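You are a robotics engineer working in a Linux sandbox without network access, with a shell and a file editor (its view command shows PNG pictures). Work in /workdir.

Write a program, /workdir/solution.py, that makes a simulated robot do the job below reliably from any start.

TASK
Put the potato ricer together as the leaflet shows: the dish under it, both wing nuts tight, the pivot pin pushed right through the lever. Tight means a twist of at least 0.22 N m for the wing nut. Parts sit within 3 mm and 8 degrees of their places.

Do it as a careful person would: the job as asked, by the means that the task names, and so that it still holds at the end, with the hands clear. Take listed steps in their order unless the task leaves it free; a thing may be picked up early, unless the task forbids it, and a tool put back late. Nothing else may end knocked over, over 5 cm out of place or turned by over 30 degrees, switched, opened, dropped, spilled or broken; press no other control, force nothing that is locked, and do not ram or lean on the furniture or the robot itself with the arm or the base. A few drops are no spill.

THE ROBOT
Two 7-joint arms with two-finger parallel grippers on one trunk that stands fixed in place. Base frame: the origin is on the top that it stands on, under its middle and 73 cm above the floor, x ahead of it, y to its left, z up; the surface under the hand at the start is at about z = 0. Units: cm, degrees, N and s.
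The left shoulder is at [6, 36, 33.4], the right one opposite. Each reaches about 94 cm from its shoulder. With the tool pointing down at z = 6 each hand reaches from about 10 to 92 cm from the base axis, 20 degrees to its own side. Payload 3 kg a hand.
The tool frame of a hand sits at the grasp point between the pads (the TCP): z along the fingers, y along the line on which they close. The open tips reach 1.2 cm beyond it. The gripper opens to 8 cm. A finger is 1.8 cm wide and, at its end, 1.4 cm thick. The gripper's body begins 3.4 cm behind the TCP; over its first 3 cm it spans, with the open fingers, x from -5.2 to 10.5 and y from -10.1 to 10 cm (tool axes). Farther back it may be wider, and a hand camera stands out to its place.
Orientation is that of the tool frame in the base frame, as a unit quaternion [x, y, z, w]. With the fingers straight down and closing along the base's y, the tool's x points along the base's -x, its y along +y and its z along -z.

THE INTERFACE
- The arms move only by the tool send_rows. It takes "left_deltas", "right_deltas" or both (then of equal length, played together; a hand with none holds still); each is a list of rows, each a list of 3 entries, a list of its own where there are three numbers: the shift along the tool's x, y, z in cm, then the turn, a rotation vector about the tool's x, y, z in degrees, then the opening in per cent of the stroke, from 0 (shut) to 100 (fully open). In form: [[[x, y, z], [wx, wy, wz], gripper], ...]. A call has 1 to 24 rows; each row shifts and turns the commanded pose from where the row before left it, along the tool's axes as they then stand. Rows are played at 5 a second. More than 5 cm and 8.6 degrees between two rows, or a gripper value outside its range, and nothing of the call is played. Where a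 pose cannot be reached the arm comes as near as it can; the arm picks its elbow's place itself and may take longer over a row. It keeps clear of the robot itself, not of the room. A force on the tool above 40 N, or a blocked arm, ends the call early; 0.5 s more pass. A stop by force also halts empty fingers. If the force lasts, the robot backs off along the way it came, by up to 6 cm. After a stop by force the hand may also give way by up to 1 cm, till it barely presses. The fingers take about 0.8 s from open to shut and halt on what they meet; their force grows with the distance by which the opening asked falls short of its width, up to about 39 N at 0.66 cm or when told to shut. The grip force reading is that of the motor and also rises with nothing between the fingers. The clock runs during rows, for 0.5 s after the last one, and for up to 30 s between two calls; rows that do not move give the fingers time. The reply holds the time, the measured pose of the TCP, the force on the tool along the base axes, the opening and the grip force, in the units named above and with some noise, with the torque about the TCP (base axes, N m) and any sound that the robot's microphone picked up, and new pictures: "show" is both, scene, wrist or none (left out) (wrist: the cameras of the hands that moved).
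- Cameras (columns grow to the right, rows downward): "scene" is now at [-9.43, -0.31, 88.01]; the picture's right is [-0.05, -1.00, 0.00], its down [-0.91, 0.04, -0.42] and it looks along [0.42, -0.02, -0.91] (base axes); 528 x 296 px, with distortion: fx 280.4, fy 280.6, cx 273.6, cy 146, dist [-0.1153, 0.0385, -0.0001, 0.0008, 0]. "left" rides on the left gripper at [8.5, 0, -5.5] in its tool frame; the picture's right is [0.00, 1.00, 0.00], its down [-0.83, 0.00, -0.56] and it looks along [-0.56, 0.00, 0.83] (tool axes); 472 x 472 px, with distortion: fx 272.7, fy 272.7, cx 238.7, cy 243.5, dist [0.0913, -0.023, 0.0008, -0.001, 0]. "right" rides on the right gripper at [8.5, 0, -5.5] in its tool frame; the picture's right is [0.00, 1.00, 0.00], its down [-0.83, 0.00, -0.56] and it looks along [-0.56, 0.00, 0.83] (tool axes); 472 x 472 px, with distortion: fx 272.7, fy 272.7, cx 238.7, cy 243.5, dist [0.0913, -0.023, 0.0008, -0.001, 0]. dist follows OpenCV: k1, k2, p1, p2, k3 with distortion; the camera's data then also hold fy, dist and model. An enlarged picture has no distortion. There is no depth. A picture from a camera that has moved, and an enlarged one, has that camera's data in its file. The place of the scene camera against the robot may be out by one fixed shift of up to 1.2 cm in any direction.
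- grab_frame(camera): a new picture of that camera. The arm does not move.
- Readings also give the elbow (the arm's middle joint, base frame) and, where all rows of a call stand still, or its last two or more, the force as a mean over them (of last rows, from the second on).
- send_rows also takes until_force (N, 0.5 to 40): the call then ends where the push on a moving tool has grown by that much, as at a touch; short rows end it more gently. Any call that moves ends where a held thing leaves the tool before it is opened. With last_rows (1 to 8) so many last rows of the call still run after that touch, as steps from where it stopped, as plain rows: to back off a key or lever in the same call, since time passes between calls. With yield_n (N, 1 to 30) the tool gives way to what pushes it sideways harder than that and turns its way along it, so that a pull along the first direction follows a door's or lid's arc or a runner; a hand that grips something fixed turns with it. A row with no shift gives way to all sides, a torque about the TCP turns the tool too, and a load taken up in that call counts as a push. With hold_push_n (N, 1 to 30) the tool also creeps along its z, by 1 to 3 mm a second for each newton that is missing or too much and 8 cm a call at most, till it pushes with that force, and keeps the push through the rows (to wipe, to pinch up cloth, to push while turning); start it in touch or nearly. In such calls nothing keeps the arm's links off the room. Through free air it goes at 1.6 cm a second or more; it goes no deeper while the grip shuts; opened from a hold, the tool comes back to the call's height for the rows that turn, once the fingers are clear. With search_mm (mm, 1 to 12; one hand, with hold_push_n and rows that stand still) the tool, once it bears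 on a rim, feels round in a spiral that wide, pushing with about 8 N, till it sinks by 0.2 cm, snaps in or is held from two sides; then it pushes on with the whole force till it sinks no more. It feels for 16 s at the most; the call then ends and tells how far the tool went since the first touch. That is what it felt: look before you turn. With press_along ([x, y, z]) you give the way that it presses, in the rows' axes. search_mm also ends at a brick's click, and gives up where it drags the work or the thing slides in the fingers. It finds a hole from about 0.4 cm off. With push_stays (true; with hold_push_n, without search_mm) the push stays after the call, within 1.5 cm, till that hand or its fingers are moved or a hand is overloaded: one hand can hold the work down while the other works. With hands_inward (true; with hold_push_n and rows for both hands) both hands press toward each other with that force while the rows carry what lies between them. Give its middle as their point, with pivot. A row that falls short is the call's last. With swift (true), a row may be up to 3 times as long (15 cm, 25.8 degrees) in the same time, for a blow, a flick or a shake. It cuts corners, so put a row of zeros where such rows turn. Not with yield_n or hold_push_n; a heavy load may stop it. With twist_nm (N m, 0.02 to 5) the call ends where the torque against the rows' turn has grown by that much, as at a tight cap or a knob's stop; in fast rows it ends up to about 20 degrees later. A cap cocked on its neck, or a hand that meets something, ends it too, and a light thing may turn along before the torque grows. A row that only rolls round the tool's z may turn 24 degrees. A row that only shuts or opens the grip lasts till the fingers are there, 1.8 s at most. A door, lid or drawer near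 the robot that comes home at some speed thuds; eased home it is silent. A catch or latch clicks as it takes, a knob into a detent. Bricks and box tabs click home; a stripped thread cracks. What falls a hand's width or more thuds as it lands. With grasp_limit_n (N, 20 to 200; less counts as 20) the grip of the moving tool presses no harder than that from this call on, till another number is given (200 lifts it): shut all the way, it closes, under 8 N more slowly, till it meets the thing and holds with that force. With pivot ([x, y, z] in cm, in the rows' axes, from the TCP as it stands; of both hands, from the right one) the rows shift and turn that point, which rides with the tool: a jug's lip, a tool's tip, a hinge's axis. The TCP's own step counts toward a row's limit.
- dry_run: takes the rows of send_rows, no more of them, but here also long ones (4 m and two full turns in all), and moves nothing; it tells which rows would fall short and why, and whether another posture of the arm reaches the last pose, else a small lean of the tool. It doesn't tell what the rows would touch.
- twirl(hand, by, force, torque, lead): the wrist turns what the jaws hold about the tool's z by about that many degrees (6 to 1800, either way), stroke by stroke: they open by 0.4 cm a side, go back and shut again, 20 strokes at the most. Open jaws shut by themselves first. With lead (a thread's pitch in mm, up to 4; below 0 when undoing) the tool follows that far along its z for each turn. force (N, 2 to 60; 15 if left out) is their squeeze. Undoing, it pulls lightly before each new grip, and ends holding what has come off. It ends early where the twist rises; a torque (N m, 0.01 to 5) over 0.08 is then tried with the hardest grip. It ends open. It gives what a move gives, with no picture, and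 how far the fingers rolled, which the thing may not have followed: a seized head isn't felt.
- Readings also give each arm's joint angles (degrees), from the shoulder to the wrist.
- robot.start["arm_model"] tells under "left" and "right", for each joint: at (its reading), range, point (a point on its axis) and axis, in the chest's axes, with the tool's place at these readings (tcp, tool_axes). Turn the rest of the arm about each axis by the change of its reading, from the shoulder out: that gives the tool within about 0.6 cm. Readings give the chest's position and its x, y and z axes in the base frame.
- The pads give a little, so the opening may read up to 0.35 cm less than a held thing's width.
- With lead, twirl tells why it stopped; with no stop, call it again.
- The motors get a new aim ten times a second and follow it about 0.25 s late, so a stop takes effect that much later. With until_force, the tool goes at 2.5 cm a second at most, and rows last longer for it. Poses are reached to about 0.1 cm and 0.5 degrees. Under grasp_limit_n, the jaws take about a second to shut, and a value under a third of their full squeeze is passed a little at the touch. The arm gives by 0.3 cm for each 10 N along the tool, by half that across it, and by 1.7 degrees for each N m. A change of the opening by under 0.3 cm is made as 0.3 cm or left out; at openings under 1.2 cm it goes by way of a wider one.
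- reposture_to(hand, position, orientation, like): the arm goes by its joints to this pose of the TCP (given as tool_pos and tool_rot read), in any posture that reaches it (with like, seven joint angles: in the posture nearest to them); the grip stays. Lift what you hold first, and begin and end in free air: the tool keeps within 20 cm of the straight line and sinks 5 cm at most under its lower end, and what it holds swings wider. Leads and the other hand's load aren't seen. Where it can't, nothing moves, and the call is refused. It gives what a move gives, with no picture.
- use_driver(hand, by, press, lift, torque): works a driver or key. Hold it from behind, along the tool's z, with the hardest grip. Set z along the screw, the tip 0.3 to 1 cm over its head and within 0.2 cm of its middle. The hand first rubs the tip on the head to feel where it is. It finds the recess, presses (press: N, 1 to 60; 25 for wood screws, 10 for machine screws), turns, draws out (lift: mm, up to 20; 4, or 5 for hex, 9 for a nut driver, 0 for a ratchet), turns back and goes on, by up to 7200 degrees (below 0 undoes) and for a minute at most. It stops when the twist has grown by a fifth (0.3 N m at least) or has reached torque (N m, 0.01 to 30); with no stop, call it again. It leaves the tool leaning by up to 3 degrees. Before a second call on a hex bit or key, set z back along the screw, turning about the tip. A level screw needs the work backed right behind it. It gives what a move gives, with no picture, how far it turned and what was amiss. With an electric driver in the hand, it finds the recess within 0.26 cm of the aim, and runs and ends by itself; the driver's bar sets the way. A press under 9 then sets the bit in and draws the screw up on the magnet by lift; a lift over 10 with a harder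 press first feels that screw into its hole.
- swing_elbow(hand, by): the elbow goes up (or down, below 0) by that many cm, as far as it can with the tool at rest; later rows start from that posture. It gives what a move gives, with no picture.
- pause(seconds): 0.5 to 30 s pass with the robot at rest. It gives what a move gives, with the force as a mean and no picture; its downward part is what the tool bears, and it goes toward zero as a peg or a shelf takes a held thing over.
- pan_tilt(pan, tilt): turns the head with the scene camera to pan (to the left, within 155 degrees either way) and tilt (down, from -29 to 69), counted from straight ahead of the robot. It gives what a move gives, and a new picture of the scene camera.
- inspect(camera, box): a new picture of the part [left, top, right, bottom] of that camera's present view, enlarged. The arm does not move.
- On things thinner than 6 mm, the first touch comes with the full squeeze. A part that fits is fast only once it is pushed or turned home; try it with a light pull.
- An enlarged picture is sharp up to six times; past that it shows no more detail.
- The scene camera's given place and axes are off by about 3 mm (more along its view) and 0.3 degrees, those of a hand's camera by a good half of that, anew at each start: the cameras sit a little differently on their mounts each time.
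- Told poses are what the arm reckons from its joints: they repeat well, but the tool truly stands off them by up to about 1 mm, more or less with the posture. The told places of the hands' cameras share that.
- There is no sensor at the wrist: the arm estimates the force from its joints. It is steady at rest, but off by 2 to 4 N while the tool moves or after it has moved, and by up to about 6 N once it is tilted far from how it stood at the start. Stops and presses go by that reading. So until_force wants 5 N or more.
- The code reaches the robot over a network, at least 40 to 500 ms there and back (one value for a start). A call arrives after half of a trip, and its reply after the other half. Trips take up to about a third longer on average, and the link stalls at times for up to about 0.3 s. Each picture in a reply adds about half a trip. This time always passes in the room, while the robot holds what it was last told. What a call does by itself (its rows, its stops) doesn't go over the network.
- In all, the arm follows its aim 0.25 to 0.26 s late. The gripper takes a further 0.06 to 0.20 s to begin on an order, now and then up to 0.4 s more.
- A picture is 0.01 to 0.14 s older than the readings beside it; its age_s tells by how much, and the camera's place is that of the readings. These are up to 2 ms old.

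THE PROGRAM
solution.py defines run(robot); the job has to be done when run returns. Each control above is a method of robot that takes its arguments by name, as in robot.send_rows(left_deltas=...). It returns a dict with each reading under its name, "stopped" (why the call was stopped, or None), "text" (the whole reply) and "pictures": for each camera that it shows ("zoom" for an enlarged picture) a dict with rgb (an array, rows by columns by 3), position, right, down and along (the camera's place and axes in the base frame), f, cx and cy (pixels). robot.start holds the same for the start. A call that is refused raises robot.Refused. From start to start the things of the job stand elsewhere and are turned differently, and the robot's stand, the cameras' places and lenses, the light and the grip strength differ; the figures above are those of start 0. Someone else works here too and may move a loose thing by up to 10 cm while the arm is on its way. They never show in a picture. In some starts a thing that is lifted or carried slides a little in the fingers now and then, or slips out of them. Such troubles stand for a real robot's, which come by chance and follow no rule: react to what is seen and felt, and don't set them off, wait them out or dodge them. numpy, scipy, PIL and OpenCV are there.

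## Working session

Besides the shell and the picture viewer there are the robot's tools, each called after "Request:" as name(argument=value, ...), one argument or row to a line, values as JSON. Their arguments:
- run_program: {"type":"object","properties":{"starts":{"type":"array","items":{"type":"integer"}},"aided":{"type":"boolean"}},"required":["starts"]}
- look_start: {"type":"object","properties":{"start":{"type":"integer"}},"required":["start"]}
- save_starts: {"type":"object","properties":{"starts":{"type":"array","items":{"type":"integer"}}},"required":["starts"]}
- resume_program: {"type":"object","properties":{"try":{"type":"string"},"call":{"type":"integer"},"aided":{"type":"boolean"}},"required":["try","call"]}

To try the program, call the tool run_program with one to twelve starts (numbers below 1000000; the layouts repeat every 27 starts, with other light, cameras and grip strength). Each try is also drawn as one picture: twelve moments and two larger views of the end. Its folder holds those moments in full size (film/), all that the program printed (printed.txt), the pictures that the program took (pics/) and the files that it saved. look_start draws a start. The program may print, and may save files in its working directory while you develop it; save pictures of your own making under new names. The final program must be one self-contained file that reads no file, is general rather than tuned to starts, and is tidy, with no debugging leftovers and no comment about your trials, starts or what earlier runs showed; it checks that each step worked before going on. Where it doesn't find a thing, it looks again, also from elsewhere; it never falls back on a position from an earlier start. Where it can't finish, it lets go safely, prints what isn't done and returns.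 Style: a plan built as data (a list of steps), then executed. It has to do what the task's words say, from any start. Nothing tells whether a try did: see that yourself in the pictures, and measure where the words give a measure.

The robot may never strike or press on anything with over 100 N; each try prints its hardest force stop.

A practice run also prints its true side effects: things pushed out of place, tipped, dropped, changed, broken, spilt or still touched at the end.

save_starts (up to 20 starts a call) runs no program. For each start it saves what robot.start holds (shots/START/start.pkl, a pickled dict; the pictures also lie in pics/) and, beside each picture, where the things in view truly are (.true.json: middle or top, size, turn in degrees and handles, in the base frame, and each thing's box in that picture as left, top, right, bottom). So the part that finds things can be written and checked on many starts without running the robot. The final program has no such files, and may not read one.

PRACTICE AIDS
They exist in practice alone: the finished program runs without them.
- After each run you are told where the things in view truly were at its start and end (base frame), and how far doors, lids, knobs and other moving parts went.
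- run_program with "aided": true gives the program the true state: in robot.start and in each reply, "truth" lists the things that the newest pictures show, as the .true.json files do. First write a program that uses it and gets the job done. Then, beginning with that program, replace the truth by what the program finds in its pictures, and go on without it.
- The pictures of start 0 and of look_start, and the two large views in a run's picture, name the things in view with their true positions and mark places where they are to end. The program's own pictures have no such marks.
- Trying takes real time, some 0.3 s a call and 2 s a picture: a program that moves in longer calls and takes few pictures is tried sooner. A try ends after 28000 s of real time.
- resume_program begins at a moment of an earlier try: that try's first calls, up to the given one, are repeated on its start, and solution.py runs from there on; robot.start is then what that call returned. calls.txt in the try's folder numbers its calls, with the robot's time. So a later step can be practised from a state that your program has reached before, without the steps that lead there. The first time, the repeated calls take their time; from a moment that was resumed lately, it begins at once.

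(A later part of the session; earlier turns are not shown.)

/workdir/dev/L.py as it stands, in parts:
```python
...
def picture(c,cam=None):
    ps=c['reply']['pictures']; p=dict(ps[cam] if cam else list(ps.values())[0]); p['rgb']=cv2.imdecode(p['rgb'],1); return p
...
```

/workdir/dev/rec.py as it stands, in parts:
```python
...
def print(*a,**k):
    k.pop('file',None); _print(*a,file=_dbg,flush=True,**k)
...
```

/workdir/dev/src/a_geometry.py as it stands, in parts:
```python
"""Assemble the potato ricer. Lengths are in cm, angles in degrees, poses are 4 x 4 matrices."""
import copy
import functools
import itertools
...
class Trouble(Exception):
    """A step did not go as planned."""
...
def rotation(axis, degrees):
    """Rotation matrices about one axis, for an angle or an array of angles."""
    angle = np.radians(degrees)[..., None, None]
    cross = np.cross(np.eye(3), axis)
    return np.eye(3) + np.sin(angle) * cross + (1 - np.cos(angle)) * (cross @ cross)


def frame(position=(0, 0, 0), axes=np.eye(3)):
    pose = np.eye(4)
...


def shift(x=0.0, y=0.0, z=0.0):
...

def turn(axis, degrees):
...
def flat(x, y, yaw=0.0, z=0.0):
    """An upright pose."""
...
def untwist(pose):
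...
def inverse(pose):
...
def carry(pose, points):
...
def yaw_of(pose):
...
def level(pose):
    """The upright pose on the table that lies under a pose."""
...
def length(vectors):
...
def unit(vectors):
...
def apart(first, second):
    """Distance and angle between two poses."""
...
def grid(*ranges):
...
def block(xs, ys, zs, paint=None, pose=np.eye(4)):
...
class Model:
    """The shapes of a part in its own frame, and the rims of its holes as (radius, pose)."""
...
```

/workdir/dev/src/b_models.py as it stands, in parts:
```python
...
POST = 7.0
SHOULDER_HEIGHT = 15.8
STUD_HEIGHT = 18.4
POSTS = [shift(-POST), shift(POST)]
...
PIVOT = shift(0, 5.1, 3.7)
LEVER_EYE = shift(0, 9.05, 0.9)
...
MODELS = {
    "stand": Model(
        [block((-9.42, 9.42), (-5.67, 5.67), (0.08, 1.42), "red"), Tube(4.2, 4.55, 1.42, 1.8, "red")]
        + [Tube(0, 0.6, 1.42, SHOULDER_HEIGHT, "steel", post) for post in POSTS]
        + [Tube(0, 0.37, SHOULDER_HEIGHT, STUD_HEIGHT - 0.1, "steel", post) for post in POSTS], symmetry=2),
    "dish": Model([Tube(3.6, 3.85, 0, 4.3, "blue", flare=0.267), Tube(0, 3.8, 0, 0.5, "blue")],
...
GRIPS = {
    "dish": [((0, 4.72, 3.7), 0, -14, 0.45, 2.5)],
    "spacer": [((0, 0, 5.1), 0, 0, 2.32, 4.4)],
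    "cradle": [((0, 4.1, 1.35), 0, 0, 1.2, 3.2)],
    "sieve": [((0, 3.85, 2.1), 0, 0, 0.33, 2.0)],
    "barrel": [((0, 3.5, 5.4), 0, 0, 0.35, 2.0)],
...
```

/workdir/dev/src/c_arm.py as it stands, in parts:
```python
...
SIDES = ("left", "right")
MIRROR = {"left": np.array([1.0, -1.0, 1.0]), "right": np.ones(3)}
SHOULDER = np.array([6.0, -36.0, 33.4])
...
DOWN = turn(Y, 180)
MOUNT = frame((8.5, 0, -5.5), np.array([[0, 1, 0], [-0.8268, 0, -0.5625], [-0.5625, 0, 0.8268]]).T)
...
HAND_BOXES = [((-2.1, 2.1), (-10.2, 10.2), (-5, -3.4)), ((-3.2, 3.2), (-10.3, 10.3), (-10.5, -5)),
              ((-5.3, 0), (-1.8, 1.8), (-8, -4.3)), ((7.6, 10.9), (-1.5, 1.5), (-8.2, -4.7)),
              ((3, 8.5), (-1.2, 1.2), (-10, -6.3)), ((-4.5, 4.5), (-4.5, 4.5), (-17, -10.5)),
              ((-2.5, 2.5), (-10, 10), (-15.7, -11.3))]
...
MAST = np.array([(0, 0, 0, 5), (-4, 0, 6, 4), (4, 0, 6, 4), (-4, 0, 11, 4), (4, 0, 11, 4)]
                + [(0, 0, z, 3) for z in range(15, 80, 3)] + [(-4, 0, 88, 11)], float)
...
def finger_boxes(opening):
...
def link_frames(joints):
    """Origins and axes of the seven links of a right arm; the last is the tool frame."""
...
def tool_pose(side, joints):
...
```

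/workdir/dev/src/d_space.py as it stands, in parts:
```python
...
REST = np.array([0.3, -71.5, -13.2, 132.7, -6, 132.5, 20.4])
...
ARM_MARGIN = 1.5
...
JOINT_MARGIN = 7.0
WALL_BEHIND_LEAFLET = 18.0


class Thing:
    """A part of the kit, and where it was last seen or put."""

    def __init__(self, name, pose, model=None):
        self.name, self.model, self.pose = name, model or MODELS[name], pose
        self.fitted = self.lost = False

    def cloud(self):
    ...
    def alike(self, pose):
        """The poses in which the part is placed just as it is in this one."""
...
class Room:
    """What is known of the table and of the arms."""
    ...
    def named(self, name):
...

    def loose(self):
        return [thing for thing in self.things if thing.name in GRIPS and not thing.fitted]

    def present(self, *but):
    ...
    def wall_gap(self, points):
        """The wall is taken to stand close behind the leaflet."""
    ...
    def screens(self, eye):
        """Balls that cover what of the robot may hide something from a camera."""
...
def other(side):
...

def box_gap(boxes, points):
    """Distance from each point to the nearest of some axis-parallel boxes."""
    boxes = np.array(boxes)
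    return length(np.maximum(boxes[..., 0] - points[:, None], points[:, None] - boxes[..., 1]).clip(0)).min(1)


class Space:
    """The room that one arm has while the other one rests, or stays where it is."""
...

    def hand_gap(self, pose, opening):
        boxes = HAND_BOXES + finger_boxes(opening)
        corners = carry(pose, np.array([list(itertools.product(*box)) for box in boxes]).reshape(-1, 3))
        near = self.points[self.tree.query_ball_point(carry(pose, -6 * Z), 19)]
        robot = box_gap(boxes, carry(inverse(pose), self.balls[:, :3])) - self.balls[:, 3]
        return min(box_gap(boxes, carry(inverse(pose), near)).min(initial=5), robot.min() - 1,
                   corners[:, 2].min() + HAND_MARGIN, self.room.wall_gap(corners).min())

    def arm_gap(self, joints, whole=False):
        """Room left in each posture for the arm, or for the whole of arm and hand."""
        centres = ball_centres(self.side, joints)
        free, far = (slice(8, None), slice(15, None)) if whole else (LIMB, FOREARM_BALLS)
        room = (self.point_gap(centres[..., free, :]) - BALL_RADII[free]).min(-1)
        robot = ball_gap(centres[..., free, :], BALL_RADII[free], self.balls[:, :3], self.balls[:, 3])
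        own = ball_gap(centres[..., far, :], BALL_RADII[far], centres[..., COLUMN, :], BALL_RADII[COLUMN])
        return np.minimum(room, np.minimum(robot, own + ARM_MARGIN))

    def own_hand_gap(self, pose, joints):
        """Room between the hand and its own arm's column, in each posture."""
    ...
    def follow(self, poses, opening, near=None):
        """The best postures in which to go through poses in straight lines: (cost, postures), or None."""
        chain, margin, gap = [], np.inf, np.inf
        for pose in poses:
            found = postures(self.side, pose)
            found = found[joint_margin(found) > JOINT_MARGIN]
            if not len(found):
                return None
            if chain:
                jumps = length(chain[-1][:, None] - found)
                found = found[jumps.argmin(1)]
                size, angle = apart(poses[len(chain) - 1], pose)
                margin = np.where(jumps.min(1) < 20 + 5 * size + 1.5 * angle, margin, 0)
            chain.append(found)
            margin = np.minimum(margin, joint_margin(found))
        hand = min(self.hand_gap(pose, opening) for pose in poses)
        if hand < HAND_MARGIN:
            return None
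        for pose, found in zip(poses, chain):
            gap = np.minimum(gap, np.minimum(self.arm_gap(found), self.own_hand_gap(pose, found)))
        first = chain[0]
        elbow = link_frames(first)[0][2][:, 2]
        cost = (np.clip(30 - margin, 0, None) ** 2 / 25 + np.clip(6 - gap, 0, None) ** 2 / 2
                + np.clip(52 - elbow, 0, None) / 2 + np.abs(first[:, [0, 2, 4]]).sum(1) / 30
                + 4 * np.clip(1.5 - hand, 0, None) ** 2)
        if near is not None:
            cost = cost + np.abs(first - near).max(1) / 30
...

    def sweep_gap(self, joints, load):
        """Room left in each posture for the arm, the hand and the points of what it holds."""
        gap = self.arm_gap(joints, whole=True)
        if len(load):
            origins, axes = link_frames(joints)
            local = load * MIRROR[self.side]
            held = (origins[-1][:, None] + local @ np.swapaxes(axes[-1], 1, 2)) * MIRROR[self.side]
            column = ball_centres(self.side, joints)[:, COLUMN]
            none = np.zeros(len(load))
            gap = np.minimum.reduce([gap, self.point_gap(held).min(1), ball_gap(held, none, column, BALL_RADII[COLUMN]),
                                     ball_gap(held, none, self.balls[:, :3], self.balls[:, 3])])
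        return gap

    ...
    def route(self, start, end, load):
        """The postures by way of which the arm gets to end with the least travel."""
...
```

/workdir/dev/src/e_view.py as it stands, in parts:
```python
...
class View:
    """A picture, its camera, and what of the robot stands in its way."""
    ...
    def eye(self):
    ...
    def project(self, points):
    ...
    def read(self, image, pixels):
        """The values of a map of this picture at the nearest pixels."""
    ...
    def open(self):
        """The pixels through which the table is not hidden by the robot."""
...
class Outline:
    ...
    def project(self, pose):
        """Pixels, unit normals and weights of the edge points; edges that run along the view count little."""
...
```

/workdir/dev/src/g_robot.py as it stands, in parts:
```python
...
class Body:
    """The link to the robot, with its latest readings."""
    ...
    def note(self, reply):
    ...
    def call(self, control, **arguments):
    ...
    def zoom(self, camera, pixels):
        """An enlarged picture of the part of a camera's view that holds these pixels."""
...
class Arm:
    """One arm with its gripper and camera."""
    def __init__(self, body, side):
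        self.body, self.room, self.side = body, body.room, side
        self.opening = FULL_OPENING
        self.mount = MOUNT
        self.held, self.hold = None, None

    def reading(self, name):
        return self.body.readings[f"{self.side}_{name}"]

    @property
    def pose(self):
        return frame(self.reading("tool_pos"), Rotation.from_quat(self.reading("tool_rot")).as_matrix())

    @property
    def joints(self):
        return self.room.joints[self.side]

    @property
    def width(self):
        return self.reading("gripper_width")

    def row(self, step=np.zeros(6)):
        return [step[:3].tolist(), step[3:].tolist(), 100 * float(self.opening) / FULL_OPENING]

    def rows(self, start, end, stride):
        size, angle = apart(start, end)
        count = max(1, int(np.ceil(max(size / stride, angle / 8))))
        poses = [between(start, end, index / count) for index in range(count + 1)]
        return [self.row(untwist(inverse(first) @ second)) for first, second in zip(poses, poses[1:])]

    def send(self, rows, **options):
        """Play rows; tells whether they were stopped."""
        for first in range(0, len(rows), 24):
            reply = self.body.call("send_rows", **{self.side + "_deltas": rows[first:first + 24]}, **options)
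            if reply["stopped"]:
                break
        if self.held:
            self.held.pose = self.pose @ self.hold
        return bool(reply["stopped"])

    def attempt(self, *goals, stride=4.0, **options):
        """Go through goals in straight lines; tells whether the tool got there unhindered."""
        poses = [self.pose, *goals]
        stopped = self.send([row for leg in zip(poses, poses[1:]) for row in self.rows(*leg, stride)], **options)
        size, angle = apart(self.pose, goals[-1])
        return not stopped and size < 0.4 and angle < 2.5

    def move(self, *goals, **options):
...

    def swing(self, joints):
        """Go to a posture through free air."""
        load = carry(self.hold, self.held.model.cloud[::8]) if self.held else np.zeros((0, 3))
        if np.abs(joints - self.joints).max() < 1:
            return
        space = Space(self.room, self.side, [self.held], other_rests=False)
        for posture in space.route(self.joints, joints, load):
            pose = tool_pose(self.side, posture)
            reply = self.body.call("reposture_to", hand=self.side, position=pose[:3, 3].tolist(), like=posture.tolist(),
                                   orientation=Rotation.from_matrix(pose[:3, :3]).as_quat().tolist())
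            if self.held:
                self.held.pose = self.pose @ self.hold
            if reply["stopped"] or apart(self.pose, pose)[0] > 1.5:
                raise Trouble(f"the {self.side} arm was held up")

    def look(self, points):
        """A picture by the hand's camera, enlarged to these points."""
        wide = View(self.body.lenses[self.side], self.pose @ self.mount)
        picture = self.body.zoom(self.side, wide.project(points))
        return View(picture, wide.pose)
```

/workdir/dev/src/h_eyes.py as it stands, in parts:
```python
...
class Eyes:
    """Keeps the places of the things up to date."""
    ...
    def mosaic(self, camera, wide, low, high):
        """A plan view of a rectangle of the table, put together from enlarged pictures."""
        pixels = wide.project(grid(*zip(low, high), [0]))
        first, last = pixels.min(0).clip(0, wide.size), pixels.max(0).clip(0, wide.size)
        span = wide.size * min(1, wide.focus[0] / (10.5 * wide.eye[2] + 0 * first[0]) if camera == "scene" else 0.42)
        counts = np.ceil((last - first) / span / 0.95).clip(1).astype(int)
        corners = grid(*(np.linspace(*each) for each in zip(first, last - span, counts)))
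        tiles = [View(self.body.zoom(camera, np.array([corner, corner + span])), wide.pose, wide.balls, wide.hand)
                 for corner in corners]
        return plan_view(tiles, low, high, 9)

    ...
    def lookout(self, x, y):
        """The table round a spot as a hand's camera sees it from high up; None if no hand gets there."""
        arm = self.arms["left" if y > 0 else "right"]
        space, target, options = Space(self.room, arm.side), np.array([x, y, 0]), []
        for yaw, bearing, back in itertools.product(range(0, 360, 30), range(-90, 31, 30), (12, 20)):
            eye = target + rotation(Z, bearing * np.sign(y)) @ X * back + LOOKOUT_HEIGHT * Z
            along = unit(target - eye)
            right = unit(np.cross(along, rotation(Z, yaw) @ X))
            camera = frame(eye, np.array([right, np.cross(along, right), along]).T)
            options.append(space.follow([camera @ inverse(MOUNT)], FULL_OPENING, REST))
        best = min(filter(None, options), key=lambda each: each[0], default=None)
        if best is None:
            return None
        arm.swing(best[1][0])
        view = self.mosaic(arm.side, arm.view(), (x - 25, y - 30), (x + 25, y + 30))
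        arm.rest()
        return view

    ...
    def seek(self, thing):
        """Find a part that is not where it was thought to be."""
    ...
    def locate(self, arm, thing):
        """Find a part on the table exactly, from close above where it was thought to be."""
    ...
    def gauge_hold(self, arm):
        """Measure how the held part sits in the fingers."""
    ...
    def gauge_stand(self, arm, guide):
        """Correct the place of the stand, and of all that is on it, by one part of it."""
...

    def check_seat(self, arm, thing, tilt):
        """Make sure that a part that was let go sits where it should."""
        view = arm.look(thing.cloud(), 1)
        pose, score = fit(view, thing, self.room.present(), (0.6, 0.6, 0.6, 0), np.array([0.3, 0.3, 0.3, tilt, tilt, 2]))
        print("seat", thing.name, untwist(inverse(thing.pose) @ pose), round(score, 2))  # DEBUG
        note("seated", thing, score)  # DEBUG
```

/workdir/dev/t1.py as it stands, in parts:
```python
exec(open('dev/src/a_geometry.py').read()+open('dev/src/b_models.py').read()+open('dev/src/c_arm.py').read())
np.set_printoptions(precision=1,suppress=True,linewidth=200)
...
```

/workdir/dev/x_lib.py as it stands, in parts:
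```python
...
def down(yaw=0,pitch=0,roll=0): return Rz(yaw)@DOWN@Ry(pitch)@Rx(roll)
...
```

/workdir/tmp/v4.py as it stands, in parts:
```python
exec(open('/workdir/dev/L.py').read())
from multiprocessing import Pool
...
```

```bash
cd /workdir; cat tmp/v4.txt | sed 's/lea [^|]*| lea/lea/'
python3 - <<'E'
s=open('dev/src/d_space.py').read()
s=s.replace('''    def loose(self):''','''    @property
    def stand(self):
        return self.named("stand")[0]

    def put(self, thing, pose):
        """Note where a part is; what was taken for clutter there was the part itself."""
        thing.pose, thing.lost = pose, False
        self.clutter = self.clutter[cKDTree(thing.cloud()[:, :2]).query(self.clutter[:, :2])[0] > 2.2]

    def move_stand(self, change):
        for thing in self.things:
            if thing.fitted or thing.name == "stand":
                thing.pose = change @ thing.pose

    def loose(self):''')
a=s.index('    def hand_gap'); b=s.index('    def arm_gap')
s=s[:a]+'''    def hand_gap(self, pose, opening):
        boxes = HAND_BOXES + finger_boxes(opening)
        body = carry(pose, corners(HAND_BOXES))
        near = self.points[self.tree.query_ball_point(carry(pose, -6 * Z), 19)]
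        robot = box_gap(boxes, carry(inverse(pose), self.balls[:, :3])) - self.balls[:, 3]
        return min(box_gap(boxes, carry(inverse(pose), near)).min(initial=5), robot.min() - 1,
                   body[:, 2].min(), self.room.wall_gap(body).min())

'''+s[b:]
s=s.replace('''def box_gap(''','''def corners(boxes):
    return np.array([corner for box in boxes for corner in itertools.product(*box)])


def box_gap(''')
a=s.index('        for pose, found in zip(poses, chain):'); b=s.index('    def sweep_gap')
s=s[:a]+'''        elbow = link_frames(chain[0])[0][2][:, 2]
        cost = (np.clip(30 - margin, 0, None) ** 2 / 25 + np.clip(52 - elbow, 0, None) / 2
                + np.abs(chain[0][:, [0, 2, 4]]).sum(1) / 30 + 4 * np.clip(1.5 - hand, 0, None) ** 2)
        if near is not None:
            cost = cost + np.abs(chain[0] - near).max(1) / 30
        keep = [index for index in np.argsort(cost)[:24] if margin[index] > JOINT_MARGIN]
        if not keep:
            return None
        gap = np.min([np.minimum(self.arm_gap(found[keep]), self.own_hand_gap(pose, found[keep]))
                      for pose, found in zip(poses, chain)], 0)
        cost = np.where(gap > ARM_MARGIN, cost[keep] + np.clip(6 - gap, 0, None) ** 2 / 2, np.inf)
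        return Way(cost.min(), poses, chain[0][keep[cost.argmin()]]) if np.isfinite(cost.min()) else None

    def from_above(self, ends, hover, opening):
        """The best way down to one of some tool poses, by way of a pose that much higher; or None."""
        ways = []
        for end in ends:
            poses = [shift(z=hover) @ end, end]
            way = self.follow(poses, opening, self.room.joints[self.side])
            if way:
                higher = shift(z=max(hover + 3, CLEAR_HEIGHT - end[2, 3])) @ end
                ways += [way._replace(cost=way.cost + 5),
                         self.follow([higher] + poses, opening, self.room.joints[self.side])]
        return cheapest(ways)

'''+s[b:]
s=s.replace('''        """The best postures in which to go through poses in straight lines: (cost, postures), or None."""
        chain, margin, gap = [], np.inf, np.inf''','''        """The best way to go through tool poses in straight lines, or None."""
        chain, margin = [], np.inf''')
s=s.replace('''WALL_BEHIND_LEAFLET = 18.0
''','''WALL_BEHIND_LEAFLET = 18.0
CLEAR_HEIGHT = 25.0

Way = namedtuple("Way", "cost poses posture")


def cheapest(options):
    return min(filter(None, options), key=lambda option: option.cost, default=None)
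''')
open('dev/src/d_space.py','w').write(s)

s=open('dev/src/g_robot.py').read()
s=s.replace('''        self.held, self.hold = None, None
''','''        self.held, self.hold, self.grasp = None, None, None
        self.way_out = 0.0
''')
s=s.replace('''            if reply["stopped"]:
                break
        if self.held:
            self.held.pose = self.pose @ self.hold
        return bool(reply["stopped"])
''','''            self.check_hold()
            if reply["stopped"]:
                return True
        return False

    def check_hold(self):
        thing = self.held
        if thing:
            thing.pose = self.pose @ self.hold
            if self.width < 0.4 * self.grasp.width:
                self.held, thing.lost = None, True
                raise Trouble(f"the {thing.name} slipped out of the {self.side} hand")
''')
s=s.replace("return not stopped and size < 0.4 and angle < 2.5","return not stopped and size < 0.8 and angle < 3")
a=s.index('    def swing')
s=s[:a]+'''    def swing(self, joints):
        """Go to a posture through free air."""
        self.withdraw()
        if np.abs(joints - self.joints).max() < 1:
            return
        load = carry(self.hold, self.held.model.cloud[::8]) if self.held else np.zeros((0, 3))
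        space = Space(self.room, self.side, [self.held], other_rests=False)
        for posture in space.route(self.joints, joints, load):
            pose = tool_pose(self.side, posture)
            reply = self.body.call("reposture_to", hand=self.side, position=pose[:3, 3].tolist(), like=posture.tolist(),
                                   orientation=Rotation.from_matrix(pose[:3, :3]).as_quat().tolist())
            self.check_hold()
            if reply["stopped"] or apart(self.pose, pose)[0] > 1.5:
                raise Trouble(f"the {self.side} arm was held up")

    def enter(self, way, short=1):
        """Go along a way from above, all but its last poses."""
        self.swing(way.posture)
        self.way_out = way.poses[0][2, 3]
        self.move(*way.poses[:-short])

    def withdraw(self):
        """Go straight up to where the hand came down from."""
        rise, self.way_out = self.way_out - self.pose[2, 3], 0.0
        if rise > 0.5:
            self.attempt(shift(z=min(rise, 1.5)) @ self.pose, shift(z=rise) @ self.pose, stride=3)

    def rest(self):
        if np.abs(self.joints - REST).max() > 8:
            self.swing(REST)

    def view(self):
        """The whole view of the hand's camera, without a new picture."""
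        pose = self.pose @ self.mount
        hand = [block(*box, pose=self.pose) for box in finger_boxes(self.width) + HAND_BOXES[:1]]
        return View(self.body.lenses[self.side], pose, self.room.screens(pose[:3, 3]), hand)

    def look(self, points, border=0.0):
        """A picture by the hand's camera, enlarged to these points and a border round them."""
        wide = self.view()
        around = np.vstack([points + border * way for way in (X, -X, Y, -Y)])
        return View(self.body.zoom(self.side, wide.project(around)), wide.pose, wide.balls, wide.hand)

    def calibrate(self):
        """Find how the camera sits on the hand, from where it shows the pads."""
        self.grip(3.0)
        pads = Model([block((-0.9, 0.9), sorted((side * (self.width / 2 + inner), side * (self.width / 2 + outer))),
                            (-0.6, 0.92), "black")
                      for side in (-1, 1) for inner, outer in ((0.02, 0.95), (0.95, 1.42))])
        thing = Thing("pads", self.pose, pads)
        view = self.look(thing.cloud(), 0.7)
        view.hand = ()
        pose, score = fit(view, thing, [], (0.7, 0.7, 0.7, 0), np.array([1, 1, 1, 1e-3, 1e-3, 1e-3]))
        self.mount = inverse(pose) @ self.pose @ self.mount
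        print("mount", self.side, (self.mount - MOUNT)[:3, 3], round(score, 2))  # DEBUG
'''
open('dev/src/g_robot.py','w').write(s)

s=open('dev/src/h_eyes.py').read()
s=s.replace('''        best = min(filter(None, options), key=lambda each: each[0], default=None)
        if best is None:
            return None
        arm.swing(best[1][0])''','''        way = cheapest(options)
        if way is None:
            return None
        arm.swing(way.posture)''')
s=s.replace('''min(1, wide.focus[0] / (10.5 * wide.eye[2] + 0 * first[0]) if camera == "scene" else 0.42)''','''wide.focus[0] / (480 + 4.2 * wide.eye[2])''')
open('dev/src/h_eyes.py','w').write(s)
E
cat > dev/src/i_hands.py <<'E'


# ---------------------------------------------------------------- carrying

Grasp = namedtuple("Grasp", "cost pose width opening")
Goal = namedtuple("Goal", "poses hover")
Carry = namedtuple("Carry", "cost side grasp way")
TOUCH = 7.0
PITCHES = (0, -15, 15, -30, 30, -45, 45)


@functools.lru_cache(None)
def grasps(name):
    """The ways to hold a part that stands upright, the handiest first."""
    model, found = MODELS[name], []
    for rank, (point, yaw, lean, width, opening) in enumerate(GRIPS[name]):
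        flips = (0,) if model.symmetry != 1 and not any(point[:2]) else (0, 180)
        for flip, pitch in itertools.product(flips, PITCHES):
            pose = frame(point) @ turn(Z, yaw) @ turn(X, lean) @ DOWN @ turn(Z, flip) @ turn(Y, pitch)
            pose = shift(z=max(0, 0.15 - carry(pose, corners(finger_boxes(opening)))[:, 2].min())) @ pose
            if box_gap(HAND_BOXES, carry(inverse(pose), model.cloud)).min() > 0.3:
                found.append(Grasp(3 * bool(rank) + 2 * (pitch / 15) ** 2, pose, width, opening))
    return sorted(found, key=lambda grasp: grasp.cost)


def reach_penalty(points, near=36.0, far=68.0):
    """By how much points on the table lie out of the easy reach of both arms."""
    radii = [length((points - SHOULDER * MIRROR[side])[..., :2]) for side in SIDES]
    return sum(np.clip(near - radius, 0, None) + np.clip(radius - far, 0, None) for radius in radii)


class Hands:
    """Picks parts up and puts them down."""

    def __init__(self, room, arms, eyes):
        self.room, self.arms, self.eyes = room, arms, eyes

    def holder(self):
        return next((arm for arm in self.arms.values() if arm.held), None)

    def plan(self, thing, goal):
        """The arm, grasp and way down that serve best to take a part and bring it to its goal; or None."""
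        spaces = {side: Space(self.room, side, [thing]) for side in SIDES}
        best = Carry(np.inf, None, None, None)
        for grasp, side in itertools.product(grasps(thing.name), SIDES):
            if grasp.cost + 2 >= best.cost:
                break
            hover = max(5.5, thing.cloud()[:, 2].max() + 5.5 - (thing.pose @ grasp.pose)[2, 3])
            there = spaces[side].from_above([pose @ grasp.pose for pose in thing.alike(thing.pose)], hover, grasp.opening)
            if there and grasp.cost + there.cost < best.cost:
                back = spaces[side].from_above([pose @ grasp.pose for pose in goal.poses], goal.hover, grasp.opening)
                if back and grasp.cost + there.cost + back.cost < best.cost:
                    best = Carry(grasp.cost + there.cost + back.cost, side, grasp, there)
        print("plan", thing.name, best.side, round(best.cost, 1), best.grasp and best.grasp.cost)  # DEBUG
        return best if best.side else None

    def aim(self, thing, goal):
        """Bring a hand right over a part: the arm, its grasp and the tool's pose there; None if there is no way."""
        for _ in range(4):
            if thing.lost:
                self.eyes.seek(thing)
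            plan = self.plan(thing, goal)
            if plan is None:
                return None
            arm, grasp, (*_, above, planned) = self.arms[plan.side], plan.grasp, plan.way.poses
            self.arms[other(arm.side)].rest()
            arm.opening = grasp.opening
            arm.enter(plan.way)
            self.eyes.locate(arm, thing)
            end = thing.nearest(thing.pose, planned @ inverse(grasp.pose)) @ grasp.pose
            above = above @ inverse(planned) @ end
            size, angle = apart(planned, end)
            if size < 3 and angle < 20 and Space(self.room, arm.side, [thing]).follow([above, end], grasp.opening):
                arm.move(above)
                return arm, grasp, end
        raise Trouble(f"found no way to take the {thing.name}")

    def close_on(self, arm, thing, grasp, end):
        if not arm.attempt(end, stride=0.5, until_force=10) and arm.pose[2, 3] > end[2, 3] + 0.25:
            raise Trouble(f"the fingers met something on the way to the {thing.name}")
        arm.grasp = grasp
        arm.grip(0)
        print("grip", thing.name, arm.width, arm.reading("finger_force"))  # DEBUG
        if abs(arm.width - grasp.width) > min(0.55, 0.6 * grasp.width):
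            arm.grip(grasp.opening)
            raise Trouble(f"the fingers did not close properly on the {thing.name}")

    def take(self, thing, goal):
        """Pick a part up so that it can be brought to its goal: the arm that holds it, or None if none can."""
        aimed = self.aim(thing, goal)
        if aimed is None:
            return None
        arm, grasp, end = aimed
        self.close_on(arm, thing, grasp, end)
        arm.held, arm.hold = thing, inverse(grasp.pose)
        arm.withdraw()
        return arm

    def bring(self, arm, goal):
        """Bring the held part to hover over its goal; tells whether there is a way."""
        way = Space(self.room, arm.side, [arm.held]).from_above(
            [pose @ inverse(arm.hold) for pose in goal.poses], goal.hover, arm.grasp.opening)
        if way:
            arm.enter(way)
        return bool(way)

    def lower(self, arm, seat, entry):
        """Lower the held part to its seat, gently from the height of entry over it on; tells how far it stayed short."""
        end = arm.held.nearest(seat, arm.held.pose) @ inverse(arm.hold)
        start = shift(z=entry + 0.4) @ end
        arm.move(start, stride=1)
        arm.attempt(start, shift(z=-0.25) @ end, stride=0.3, until_force=TOUCH)
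        print("lower", arm.held.name, (arm.pose - end)[:3, 3], arm.reading("wrist_force"))  # DEBUG
        return arm.pose[2, 3] - end[2, 3]

    def let_go(self, arm, pose):
        thing, arm.held = arm.held, None
        thing.pose = thing.nearest(pose, thing.pose)
        arm.grip(arm.grasp.opening)
        arm.move(shift(z=4) @ arm.pose, stride=1)

    def free_places(self, thing, keep_clear):
        """Upright poses on the table where a part is out of the way and in easy reach, the best first."""
        taken = np.vstack([self.room.unusable, keep_clear, MAST[:5, :3]]
                          + [each.cloud() for each in self.room.present(thing)])
        tree = cKDTree(taken[:, :2])
        spots = grid(np.arange(8.0, 62, 2), np.arange(-50.0, 51, 2), [0])
        spots = spots[(self.room.wall_gap(spots) > 6 + thing.model.radius) & (tree.query(spots[:, :2])[0] > 3)]
        turns = range(0, 360 // thing.model.symmetry, 45) if thing.model.symmetry else [0]
        poses = [flat(x, y, yaw_of(thing.pose) + yaw) for x, y, _ in spots for yaw in turns]
        gaps = np.array([tree.query(carry(pose, thing.model.cloud[::5])[:, :2])[0].min() for pose in poses])
        places = np.array(poses)[:, :3, 3]
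        costs = (reach_penalty(places) + 2 * np.clip(6 - gaps, 0, None) + length(places - thing.pose[:3, 3]) / 30
                 + np.clip(22 - length(places - self.room.stand.pose[:3, 3]), 0, None) / 2)
        chosen = []
        for index in np.argsort(costs):
            if gaps[index] > 2.5 and all(max(np.divide(apart(poses[index], each), (6, 60))) > 1 for each in chosen):
                chosen.append(poses[index])
                if len(chosen) == 8:
                    break
        return chosen

    def put_aside(self, thing, keep_clear=np.zeros((0, 3))):
        """Stand a part on a free spot of the table."""
        for place in self.free_places(thing, keep_clear):
            goal = Goal(thing.alike(place), 4.0)
            arm = self.holder() or self.take(thing, goal)
            if arm and self.bring(arm, goal):
                self.eyes.gauge_hold(arm)
                if self.lower(arm, place, 0.5) < 0.5:
                    self.let_go(arm, place)
                    print("aside", thing.name, place[:2, 3])  # DEBUG
                    return
                arm.withdraw()
        raise Trouble(f"found no place to put the {thing.name} down")

    def fetch(self, thing, goal):
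        """Bring a part to hover over its goal, by way of the table if it takes another grasp: the arm that holds it."""
        for _ in range(3):
            arm = self.holder() or self.take(thing, goal)
            if arm and self.bring(arm, goal):
                return arm
            self.put_aside(thing)
        raise Trouble(f"found no way to bring the {thing.name} to its place")
E
cat > dev/src/j_job.py <<'E'


# ---------------------------------------------------------------- the steps

Site = namedtuple("Site", "cost post path in_way")
Stroke = namedtuple("Stroke", "cost side way")
THREAD_PITCH = 0.125
TRIES = 5


def trail(pose, post, goal):
    """The poses that the stand goes through when it is drawn by one post, trailing on its far edge."""
    lead, tail, poses = carry(pose, post * X), carry(pose, -np.sign(post) * 9.5 * X), [pose]
    for point in np.linspace(lead, goal, 2 + int(length(goal - lead) / 2))[1:]:
        heading = unit(point - tail)
        tail = point - heading * (POST + 9.5)
        along = heading * np.sign(post)
        poses.append(flat(*(point - heading * POST)[:2], np.degrees(np.arctan2(along[1], along[0]))))
    return poses


def footprint(path):
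    plate = grid(np.linspace(-9.5, 9.5, 14), np.linspace(-5.75, 5.75, 9), [0])
    return np.vstack([carry(pose, plate) for pose in path])


class Job:
    """The steps of the assembly."""

    def __init__(self, robot):
        self.room = Room()
        self.body = Body(robot, self.room)
        self.arms = {side: Arm(self.body, side) for side in SIDES}
        self.eyes = Eyes(self.body, self.arms)
        self.hands = Hands(self.room, self.arms, self.eyes)

    def get_ready(self):
        """Take the hands up and out of the way, and check their cameras."""
        for side, arm in self.arms.items():
            out = (arm.pose[:3, 3] - SHOULDER * MIRROR[side]) * (1, 1, 0)
            raised = shift(z=40 - arm.pose[2, 3]) @ arm.pose
            arm.attempt(raised, frame(unit(out) * min(0, 45 - length(out))) @ raised)
        for arm in sorted(self.arms.values(), key=lambda each: abs(each.pose[1, 3])):
            arm.rest()
            arm.calibrate()

    def survey(self):
        self.eyes.survey()

    def sites(self):
        """The places to which the stand could be drawn, the best first."""
        stand, found = self.room.stand, []
        fixed = cKDTree(np.vstack([self.room.clutter, MAST[:5, :3]]
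                                  + [each.cloud() for each in self.room.named("leaflet")])[:, :2])
        for post, bend, distance in itertools.product((-POST, POST), range(-40, 41, 10), range(0, 40, 2)):
            goal = carry(stand.pose, post * X + np.sign(post) * distance * rotation(Z, bend) @ X)
            path = trail(stand.pose, post, goal) if distance else [stand.pose]
            swept = cKDTree(footprint(path)[:, :2])
            if not distance or fixed.query(swept.data)[0].min() > 3:
                in_way = [each for each in self.room.loose()
                          if distance and swept.query(each.cloud()[:, :2])[0].min() < 1.6]
                x = path[-1][0, 3]
                cost = (reach_penalty(carry(path[-1], np.outer((-POST, POST), X))).sum() + 4 * len(in_way)
                        + 1.5 * max(0, 25 - x, x - 31) + abs(bend) / 20 + distance / 20)
                found.append(Site(cost, post, path, in_way))
        return sorted(found, key=lambda site: site.cost)

    def place_stand(self):
        """Draw the stand to where both hands can work on it, clearing its way first."""
        stand = self.room.stand
        if self.hands.holder():
            self.hands.put_aside(self.hands.holder().held)
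        for _ in range(12):
            site = self.sites()[0]
            print("site", round(site.cost, 1), site.path[-1][:2, 3], round(yaw_of(site.path[-1])), [each.name for each in site.in_way])  # DEBUG
            if site.in_way:
                nearest = min(site.in_way, key=lambda each: length(each.pose[:2, 3] - site.path[-1][:2, 3]))
                self.hands.put_aside(nearest, footprint([shift(x, y) @ pose for pose in site.path
                                                         for x, y in ((-2, 0), (2, 0), (0, -2), (0, 2))]))
            elif self.draw_stand(site):
                stand.pose = stand.nearest(stand.pose, self.room.named("leaflet")[0].pose @ turn(Z, 0))
                return
        raise Trouble("the stand could not be brought within reach")

    def draw_stand(self, site):
        """Take the stand by a stud and draw it along; False if it first turns out to stand elsewhere."""
        stand, options = self.room.stand, []
        for side, flip, pitch in itertools.product(SIDES, (90, 270), PITCHES[:5]):
            grip = shift(site.post, 0, STUD_HEIGHT - 0.8) @ turn(Z, flip) @ DOWN @ turn(Y, pitch)
            poses = [shift(z=7) @ stand.pose @ grip] + [pose @ grip for pose in site.path[::3] + site.path[-1:]]
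            way = Space(self.room, side, [stand]).follow(poses, 3.5)
            options.append(way and Carry(way.cost + (pitch / 10) ** 2, side, Grasp(0, grip, 0.75, 3.5), way))
        plan = cheapest(options)
        if plan is None:
            raise Trouble("no hand reaches the stand")
        arm, expected = self.arms[plan.side], stand.pose
        self.arms[other(arm.side)].rest()
        arm.opening = plan.grasp.opening
        arm.enter(plan.way, len(plan.way.poses) - 1)
        self.eyes.locate(arm, stand)
        if apart(expected, stand.pose)[0] > 2:
            return False
        if len(site.path) > 1:
            change = stand.pose @ inverse(expected)
            end = stand.pose @ plan.grasp.pose
            arm.move(shift(z=7) @ end)
            self.hands.close_on(arm, stand, plan.grasp, end)
            path = [change @ pose for pose in site.path]
            arm.attempt(*[shift(z=0.8) @ pose @ plan.grasp.pose for pose in path], path[-1] @ plan.grasp.pose, stride=1)
            stand.pose = level(arm.pose @ inverse(plan.grasp.pose))
            arm.grip(plan.grasp.opening)
            arm.withdraw()
            self.eyes.locate(arm, stand)
            return apart(path[-1], stand.pose)[0] < 4
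        return True

    def guide(self, name, seat):
        """What to aim by: a part of the assembly, or the tops of the posts."""
        if name == "post":
            return Thing(name, self.room.stand.pose @ shift(*seat[:2, 3]))
        return Thing(name, self.room.stand.pose) if name == "posts" else self.room.named(name)[0]

    def next_part(self, name, seat):
        holder, place = self.hands.holder(), carry(self.room.stand.pose, seat[:3, 3])
        return holder.held if holder else min((each for each in self.room.loose() if each.name == name),
                                              key=lambda each: length(each.pose[:3, 3] - place))

    def fit_part(self, name, seat, entry, guide, fall=0.0, tilt=2.0):
        """Lower a part on to its seat; it first meets the others at the height of entry, and may slide the last bit."""
        stand, thing = self.room.stand, self.next_part(name, seat)
        release = shift(z=fall) @ seat
        depth = entry - release[2, 3]
        arm = self.hands.fetch(thing, Goal(thing.alike(stand.pose @ release), depth + 2.2))
        for _ in range(3):
            hover = arm.pose
            self.eyes.gauge_hold(arm)
            self.eyes.gauge_stand(arm, self.guide(guide, seat))
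            if self.hands.lower(arm, stand.pose @ release, depth) < 0.25:
                self.hands.let_go(arm, stand.pose @ seat)
                self.eyes.check_seat(arm, thing, tilt)
                thing.fitted = True
                return
            arm.move(shift(z=hover[2, 3] - arm.pose[2, 3]) @ arm.pose, stride=1)
        raise Trouble(f"the {name} does not go down to its seat")

    def tighten(self, post):
        """Turn the wing nut on a post down, half a turn at a time, until it is tight."""
        stand = self.room.stand
        nut = min(self.room.named("nut"), key=lambda each: length(each.pose[:2, 3] - (stand.pose @ post)[:2, 3]))
        grasp, options = grasps("nut")[0], []
        for side, yaw in itertools.product(SIDES, range(0, 360, 20)):
            first = nut.pose @ turn(Z, yaw) @ grasp.pose
            poses = [shift(z=7) @ first] + [first @ turn(Z, roll) for roll in range(0, 211, 30)]
            way = Space(self.room, side, [nut]).follow(poses, 4.8, self.room.joints[side])
            options.append(way and Stroke(way.cost, side, way))
        plan = cheapest(options)
        if plan is None:
            raise Trouble("no hand can turn the wing nut")
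        arm, first = self.arms[plan.side], plan.way.poses[1]
        self.arms[other(arm.side)].rest()
        arm.opening = 4.8
        arm.enter(plan.way, len(plan.way.poses) - 1)
        arm.move(shift(z=4) @ first)
        self.eyes.gauge_nut(arm, nut)
        roll = yaw_of(inverse(first) @ nut.pose @ grasp.pose) % 180
        end = frame(carry(nut.pose, grasp.pose[:3, 3]), first[:3, :3])
        arm.move(*[shift(z=4) @ end @ turn(Z, angle) for angle in (roll / 2, roll)])
        self.hands.close_on(arm, nut, grasp, end @ turn(Z, roll))
        for count in range(24):
            stopped = arm.roll(180 - roll, 22.5, THREAD_PITCH, twist_nm=0.3)
            print("stroke", count, stopped, arm.pose[:3, 3], arm.reading("moment"), arm.reading("wrist_force"), arm.width)  # DEBUG
            if stopped:
                arm.roll(-15, 5)
                tight = arm.roll(45, 2.5, twist_nm=0.5)
                self.body.call("pause", seconds=0.5)  # DEBUG
                print("top up", tight, arm.reading("moment"), arm.width)  # DEBUG
                if tight:
                    arm.roll(-15, 5)
                    arm.grip(4.8)
                    self.body.call("pause", seconds=0.5)  # DEBUG
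                    print("free", arm.reading("moment"))  # DEBUG
                    arm.move(shift(z=4) @ arm.pose, stride=1)
                    self.eyes.gauge_nut(arm, nut)
                    return
            roll = (yaw_of(inverse(end) @ arm.pose) + 45) % 360 - 45
            arm.grip(4.8)
            if roll > 150:
                arm.roll(-180, 22.5)
                roll -= 180
            arm.grip(0)
        raise Trouble("the wing nut does not get tight")

    def push_pin(self):
        """Push the pin through the bridge's cheeks and the lever's eye."""
        bridge, seat = self.room.named("bridge")[0], PIVOT @ shift(1.17, 0, -1)
        pin = self.next_part("pin", seat)
        arm = self.hands.fetch(pin, Goal([bridge.pose @ seat @ shift(3)], 2.5))
        for _ in range(3):
            hover = arm.pose
            self.eyes.gauge_hold(arm)
            self.eyes.gauge_stand(arm, bridge)
            end = bridge.pose @ seat @ inverse(arm.hold)
            start, beyond = (frame(bridge.pose[:3, 0] * out) @ end for out in (2.9, -0.3))
            arm.move(start, stride=1)
            arm.attempt(start, beyond, stride=0.15, until_force=TOUCH)
            short = (arm.pose - end)[:3, 3] @ bridge.pose[:3, 0]
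            print("pin", short, arm.reading("wrist_force"))  # DEBUG
            if short < 1.2:
                self.hands.let_go(arm, bridge.pose @ seat @ shift(short))
                self.eyes.check_seat(arm, pin, 2)
                pin.fitted = True
                return
            arm.move(start, hover, stride=1)
        raise Trouble("the pin does not go into its hole")

    def clear_hands(self):
        for arm in self.arms.values():
            arm.rest()

    def perform(self, action, arguments):
        """Do one step, beginning it anew after trouble."""
        for left in range(TRIES - 1, -1, -1):
            try:
                return action(self, **arguments)
            except Trouble as trouble:
                if not left:
                    raise
                print(f"Trying again: {trouble}.")
                for arm in self.arms.values():
                    with contextlib.suppress(Trouble):
                        if not arm.held:
                            arm.grip(max(arm.opening, arm.width + 2))
                        arm.withdraw()

    def give_up(self):
        """Put down what is held, and take the hands away."""
        with contextlib.suppress(Trouble):
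            if self.hands.holder():
                self.hands.put_aside(self.hands.holder().held)
        with contextlib.suppress(Trouble):
            self.clear_hands()


# ---------------------------------------------------------------- the plan

Step = namedtuple("Step", "title action arguments")


def fitting(title, name, seat, entry, guide, **more):
    return Step(title, Job.fit_part, dict(name=name, seat=seat, entry=entry, guide=guide, **more))


PLAN = [
    Step("get ready", Job.get_ready, {}),
    Step("find the parts", Job.survey, {}),
    Step("set the stand within reach", Job.place_stand, {}),
    fitting("put the dish in its ring", "dish", shift(z=1.5), 1.8, "stand"),
    fitting("slip on the first spacer", "spacer", POSTS[0] @ shift(z=1.5), STUD_HEIGHT, "post", fall=9.3),
    fitting("slip on the second spacer", "spacer", POSTS[1] @ shift(z=1.5), STUD_HEIGHT, "post", fall=9.3),
    fitting("slide the cradle down the posts", "cradle", shift(z=7.0), STUD_HEIGHT, "posts"),
    fitting("put the sieve in the cradle", "sieve", shift(z=7.3), 8.0, "cradle"),
    fitting("put the barrel in the sieve", "barrel", shift(z=7.6), 9.3, "sieve"),
    fitting("put the plunger in the barrel", "plunger", shift(z=7.6), 13.6, "barrel"),
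    fitting("put the bridge on the posts", "bridge", shift(z=SHOULDER_HEIGHT), 18.5, "posts", tilt=6.0),
    fitting("put on the first wing nut", "nut", POSTS[0] @ shift(z=17.55), STUD_HEIGHT, "post"),
    Step("tighten the first wing nut", Job.tighten, dict(post=POSTS[0])),
    fitting("put on the second wing nut", "nut", POSTS[1] @ shift(z=17.55), STUD_HEIGHT, "post"),
    Step("tighten the second wing nut", Job.tighten, dict(post=POSTS[1])),
    fitting("lay the lever in the bridge", "lever", shift(z=SHOULDER_HEIGHT) @ PIVOT @ inverse(LEVER_EYE), 20.6, "bridge"),
    Step("push the pivot pin through", Job.push_pin, {}),
    Step("take the hands away", Job.clear_hands, {}),
]


def run(robot):
    job = Job(robot)
    for index, step in enumerate(PLAN):
        print("==", step.title, job.body.readings["time"], mark())  # DEBUG
        try:
            job.perform(step.action, step.arguments)
        except Trouble as trouble:
            job.give_up()
            print(f"Stopped because {trouble}. Not done: {'; '.join(each.title for each in PLAN[index:])}.")
            return
    print("The potato ricer is put together.")
E
python3 - <<'E'
import os;os.chdir('/workdir')
s=open('dev/src/a_geometry.py').read().replace('import copy\n','import contextlib\nimport copy\n'); open('dev/src/a_geometry.py','w').write(s)
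s=open('dev/src/g_robot.py').read()
s=s.replace('''    def swing(''','''    def roll(self, angle, stride, lead=0.0, **options):
        """Turn about the tool's z, advancing by lead for each full turn; tells whether that was stopped."""
        count = max(1, int(np.ceil(abs(angle) / stride)))
        return self.send([self.row(np.array([0, 0, lead / 360, 0, 0, 1]) * angle / count)] * count, **options)

    def swing(''')
open('dev/src/g_robot.py','w').write(s)
s=open('dev/src/h_eyes.py').read()
s=s.replace('''    def check_seat''','''    def gauge_nut(self, arm, nut):
        """Measure where a wing nut sits on its stud, and how it is turned."""
        view, doubt = arm.look(nut.cloud(), 1), np.array([0.2, 0.2, 0.5, 0.5, 0.5, 20])
        fits = [fit(view, Thing("nut", nut.pose @ turn(Z, yaw)), [], (0.3, 0.3, 0.9, 16), doubt) for yaw in range(0, 180, 30)]
        pose, score = max(fits, key=lambda each: each[1])
        print("nut", untwist(inverse(nut.pose) @ pose), np.array([each[1] for each in fits]))  # DEBUG
        nut.pose = shift(z=pose[2, 3]) @ level(pose)
        note("nut", nut, score)  # DEBUG

    def check_seat''')
open('dev/src/h_eyes.py','w').write(s)
E
```

```text
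27 lea 0.41!!(17,16)/0.33 | sta 0.57/0.07 | dis 0.50/0.02 | bri 0.59/0.05 | cra 0.73/0.03 | lev 0.27/0.20 | pin 0.30/0.04 | plu 0.43/0.13 | sie 0.40/0.25 | bar 0.48/0.18 | spa 0.56/0.05 | spa 0.45/0.05 | nut 0.25/0.17@73,-56 | nut 0.17!!(73,-56)/0.17@3,-83 | 33s
30 lea 0.37!!(45,-41)/0.32 | sta 0.58/0.10 | dis 0.39/0.02 | bri 0.58/0.04 | cra 0.64/0.05 | lev 0.49/0.24 | pin 0.27/ | plu 0.57/0.19 | sie 0.44/0.30 | bar 0.57/0.17 | spa 0.56/0.05 | spa 0.35/0.10 | nut 0.23/0.16@8,46 | nut 0.16!!(8,46)/0.15@12,-43 | 39s
31 lea 0.59!!(52,-55)/0.32 | sta 0.57/0.10 | dis 0.52/0.06 | bri 0.63/0.07 | cra 0.70/0.04 | lev 0.46!!(35,-64)/0.28 | pin 0.30/0.02 | plu 0.45/0.17 | sie 0.39/0.21 | bar 0.39/0.33 | spa 0.61/0.08 | spa 0.59/0.08 | nut 0.31/0.17@29,74 | nut 0.30/0.17@29,74 | 43s
34 lea 0.32!!(33,-45)/0.31 | sta 0.57/0.10 | dis 0.45/0.04 | bri 0.59/0.13 | cra 0.72/0.03 | lev 0.51/0.17 | pin 0.45/0.11 | plu 0.47/0.12 | sie 0.39/0.19 | bar 0.33/0.30 | spa 0.52/0.07 | spa 0.47/0.07 | nut 0.36/0.16@33,-83 | nut 0.25/0.16@33,-83 | 41s
35 lea 0.57!!(53,-57)/0.28 | sta 0.57/0.14 | dis 0.53/0.11 | bri 0.64/0.12 | cra 0.72/0.11 | lev 0.64/0.17 | pin 0.25/0.04 | plu 0.43/0.16 | sie 0.44/0.25 | bar 0.43/0.16 | spa 0.64/0.06 | spa 0.64/0.06 | nut 0.32/0.18@34,-83 | nut 0.27/0.18@34,-83 | 43s
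38 lea 0.59!!(51,-57)/0.24 | sta 0.62/0.13 | dis 0.45/0.15 | bri 0.60/0.09 | cra 0.79/0.11 | lev 0.36/0.22 | pin 0.24/0.02 | plu 0.44/0.13 | sie 0.52/0.23 | bar 0.44/0.27 | spa 0.60/0.06 | spa 0.60/0.18 | nut 0.31/0.15@34,-82 | nut 0.18/0.15@34,-82 | 41s
39 lea 0.60!!(52,-56)/0.28 | sta 0.56/0.12 | dis 0.51/0.16 | bri 0.59/0.14 | cra 0.74/0.14 | lev 0.55/0.27 | pin 0.21/0.10 | plu 0.46/0.10 | sie 0.50/0.24 | bar 0.46/0.16 | spa 0.45/0.18 | spa 0.44/0.14 | nut 0.28/0.13@8,-46 | nut 0.24/0.13@8,-46 | 44s
41 lea 0.53!!(53,-57)/0.29 | sta 0.54/0.11 | dis 0.40/0.07 | bri 0.64/0.14 | cra 0.63/0.04 | lev 0.53/0.16 | pin 0.24/0.03 | plu 0.41/0.16 | sie 0.41/0.20 | bar 0.37/0.11 | spa 0.64/0.06 | spa 0.52/0.06 | nut 0.29/0.26@37,48 | nut 0.26!!(37,48)/0.17@34,-82 | 44s

real	2m52.690s
user	5m13.281s
sys	0m22.201s
```

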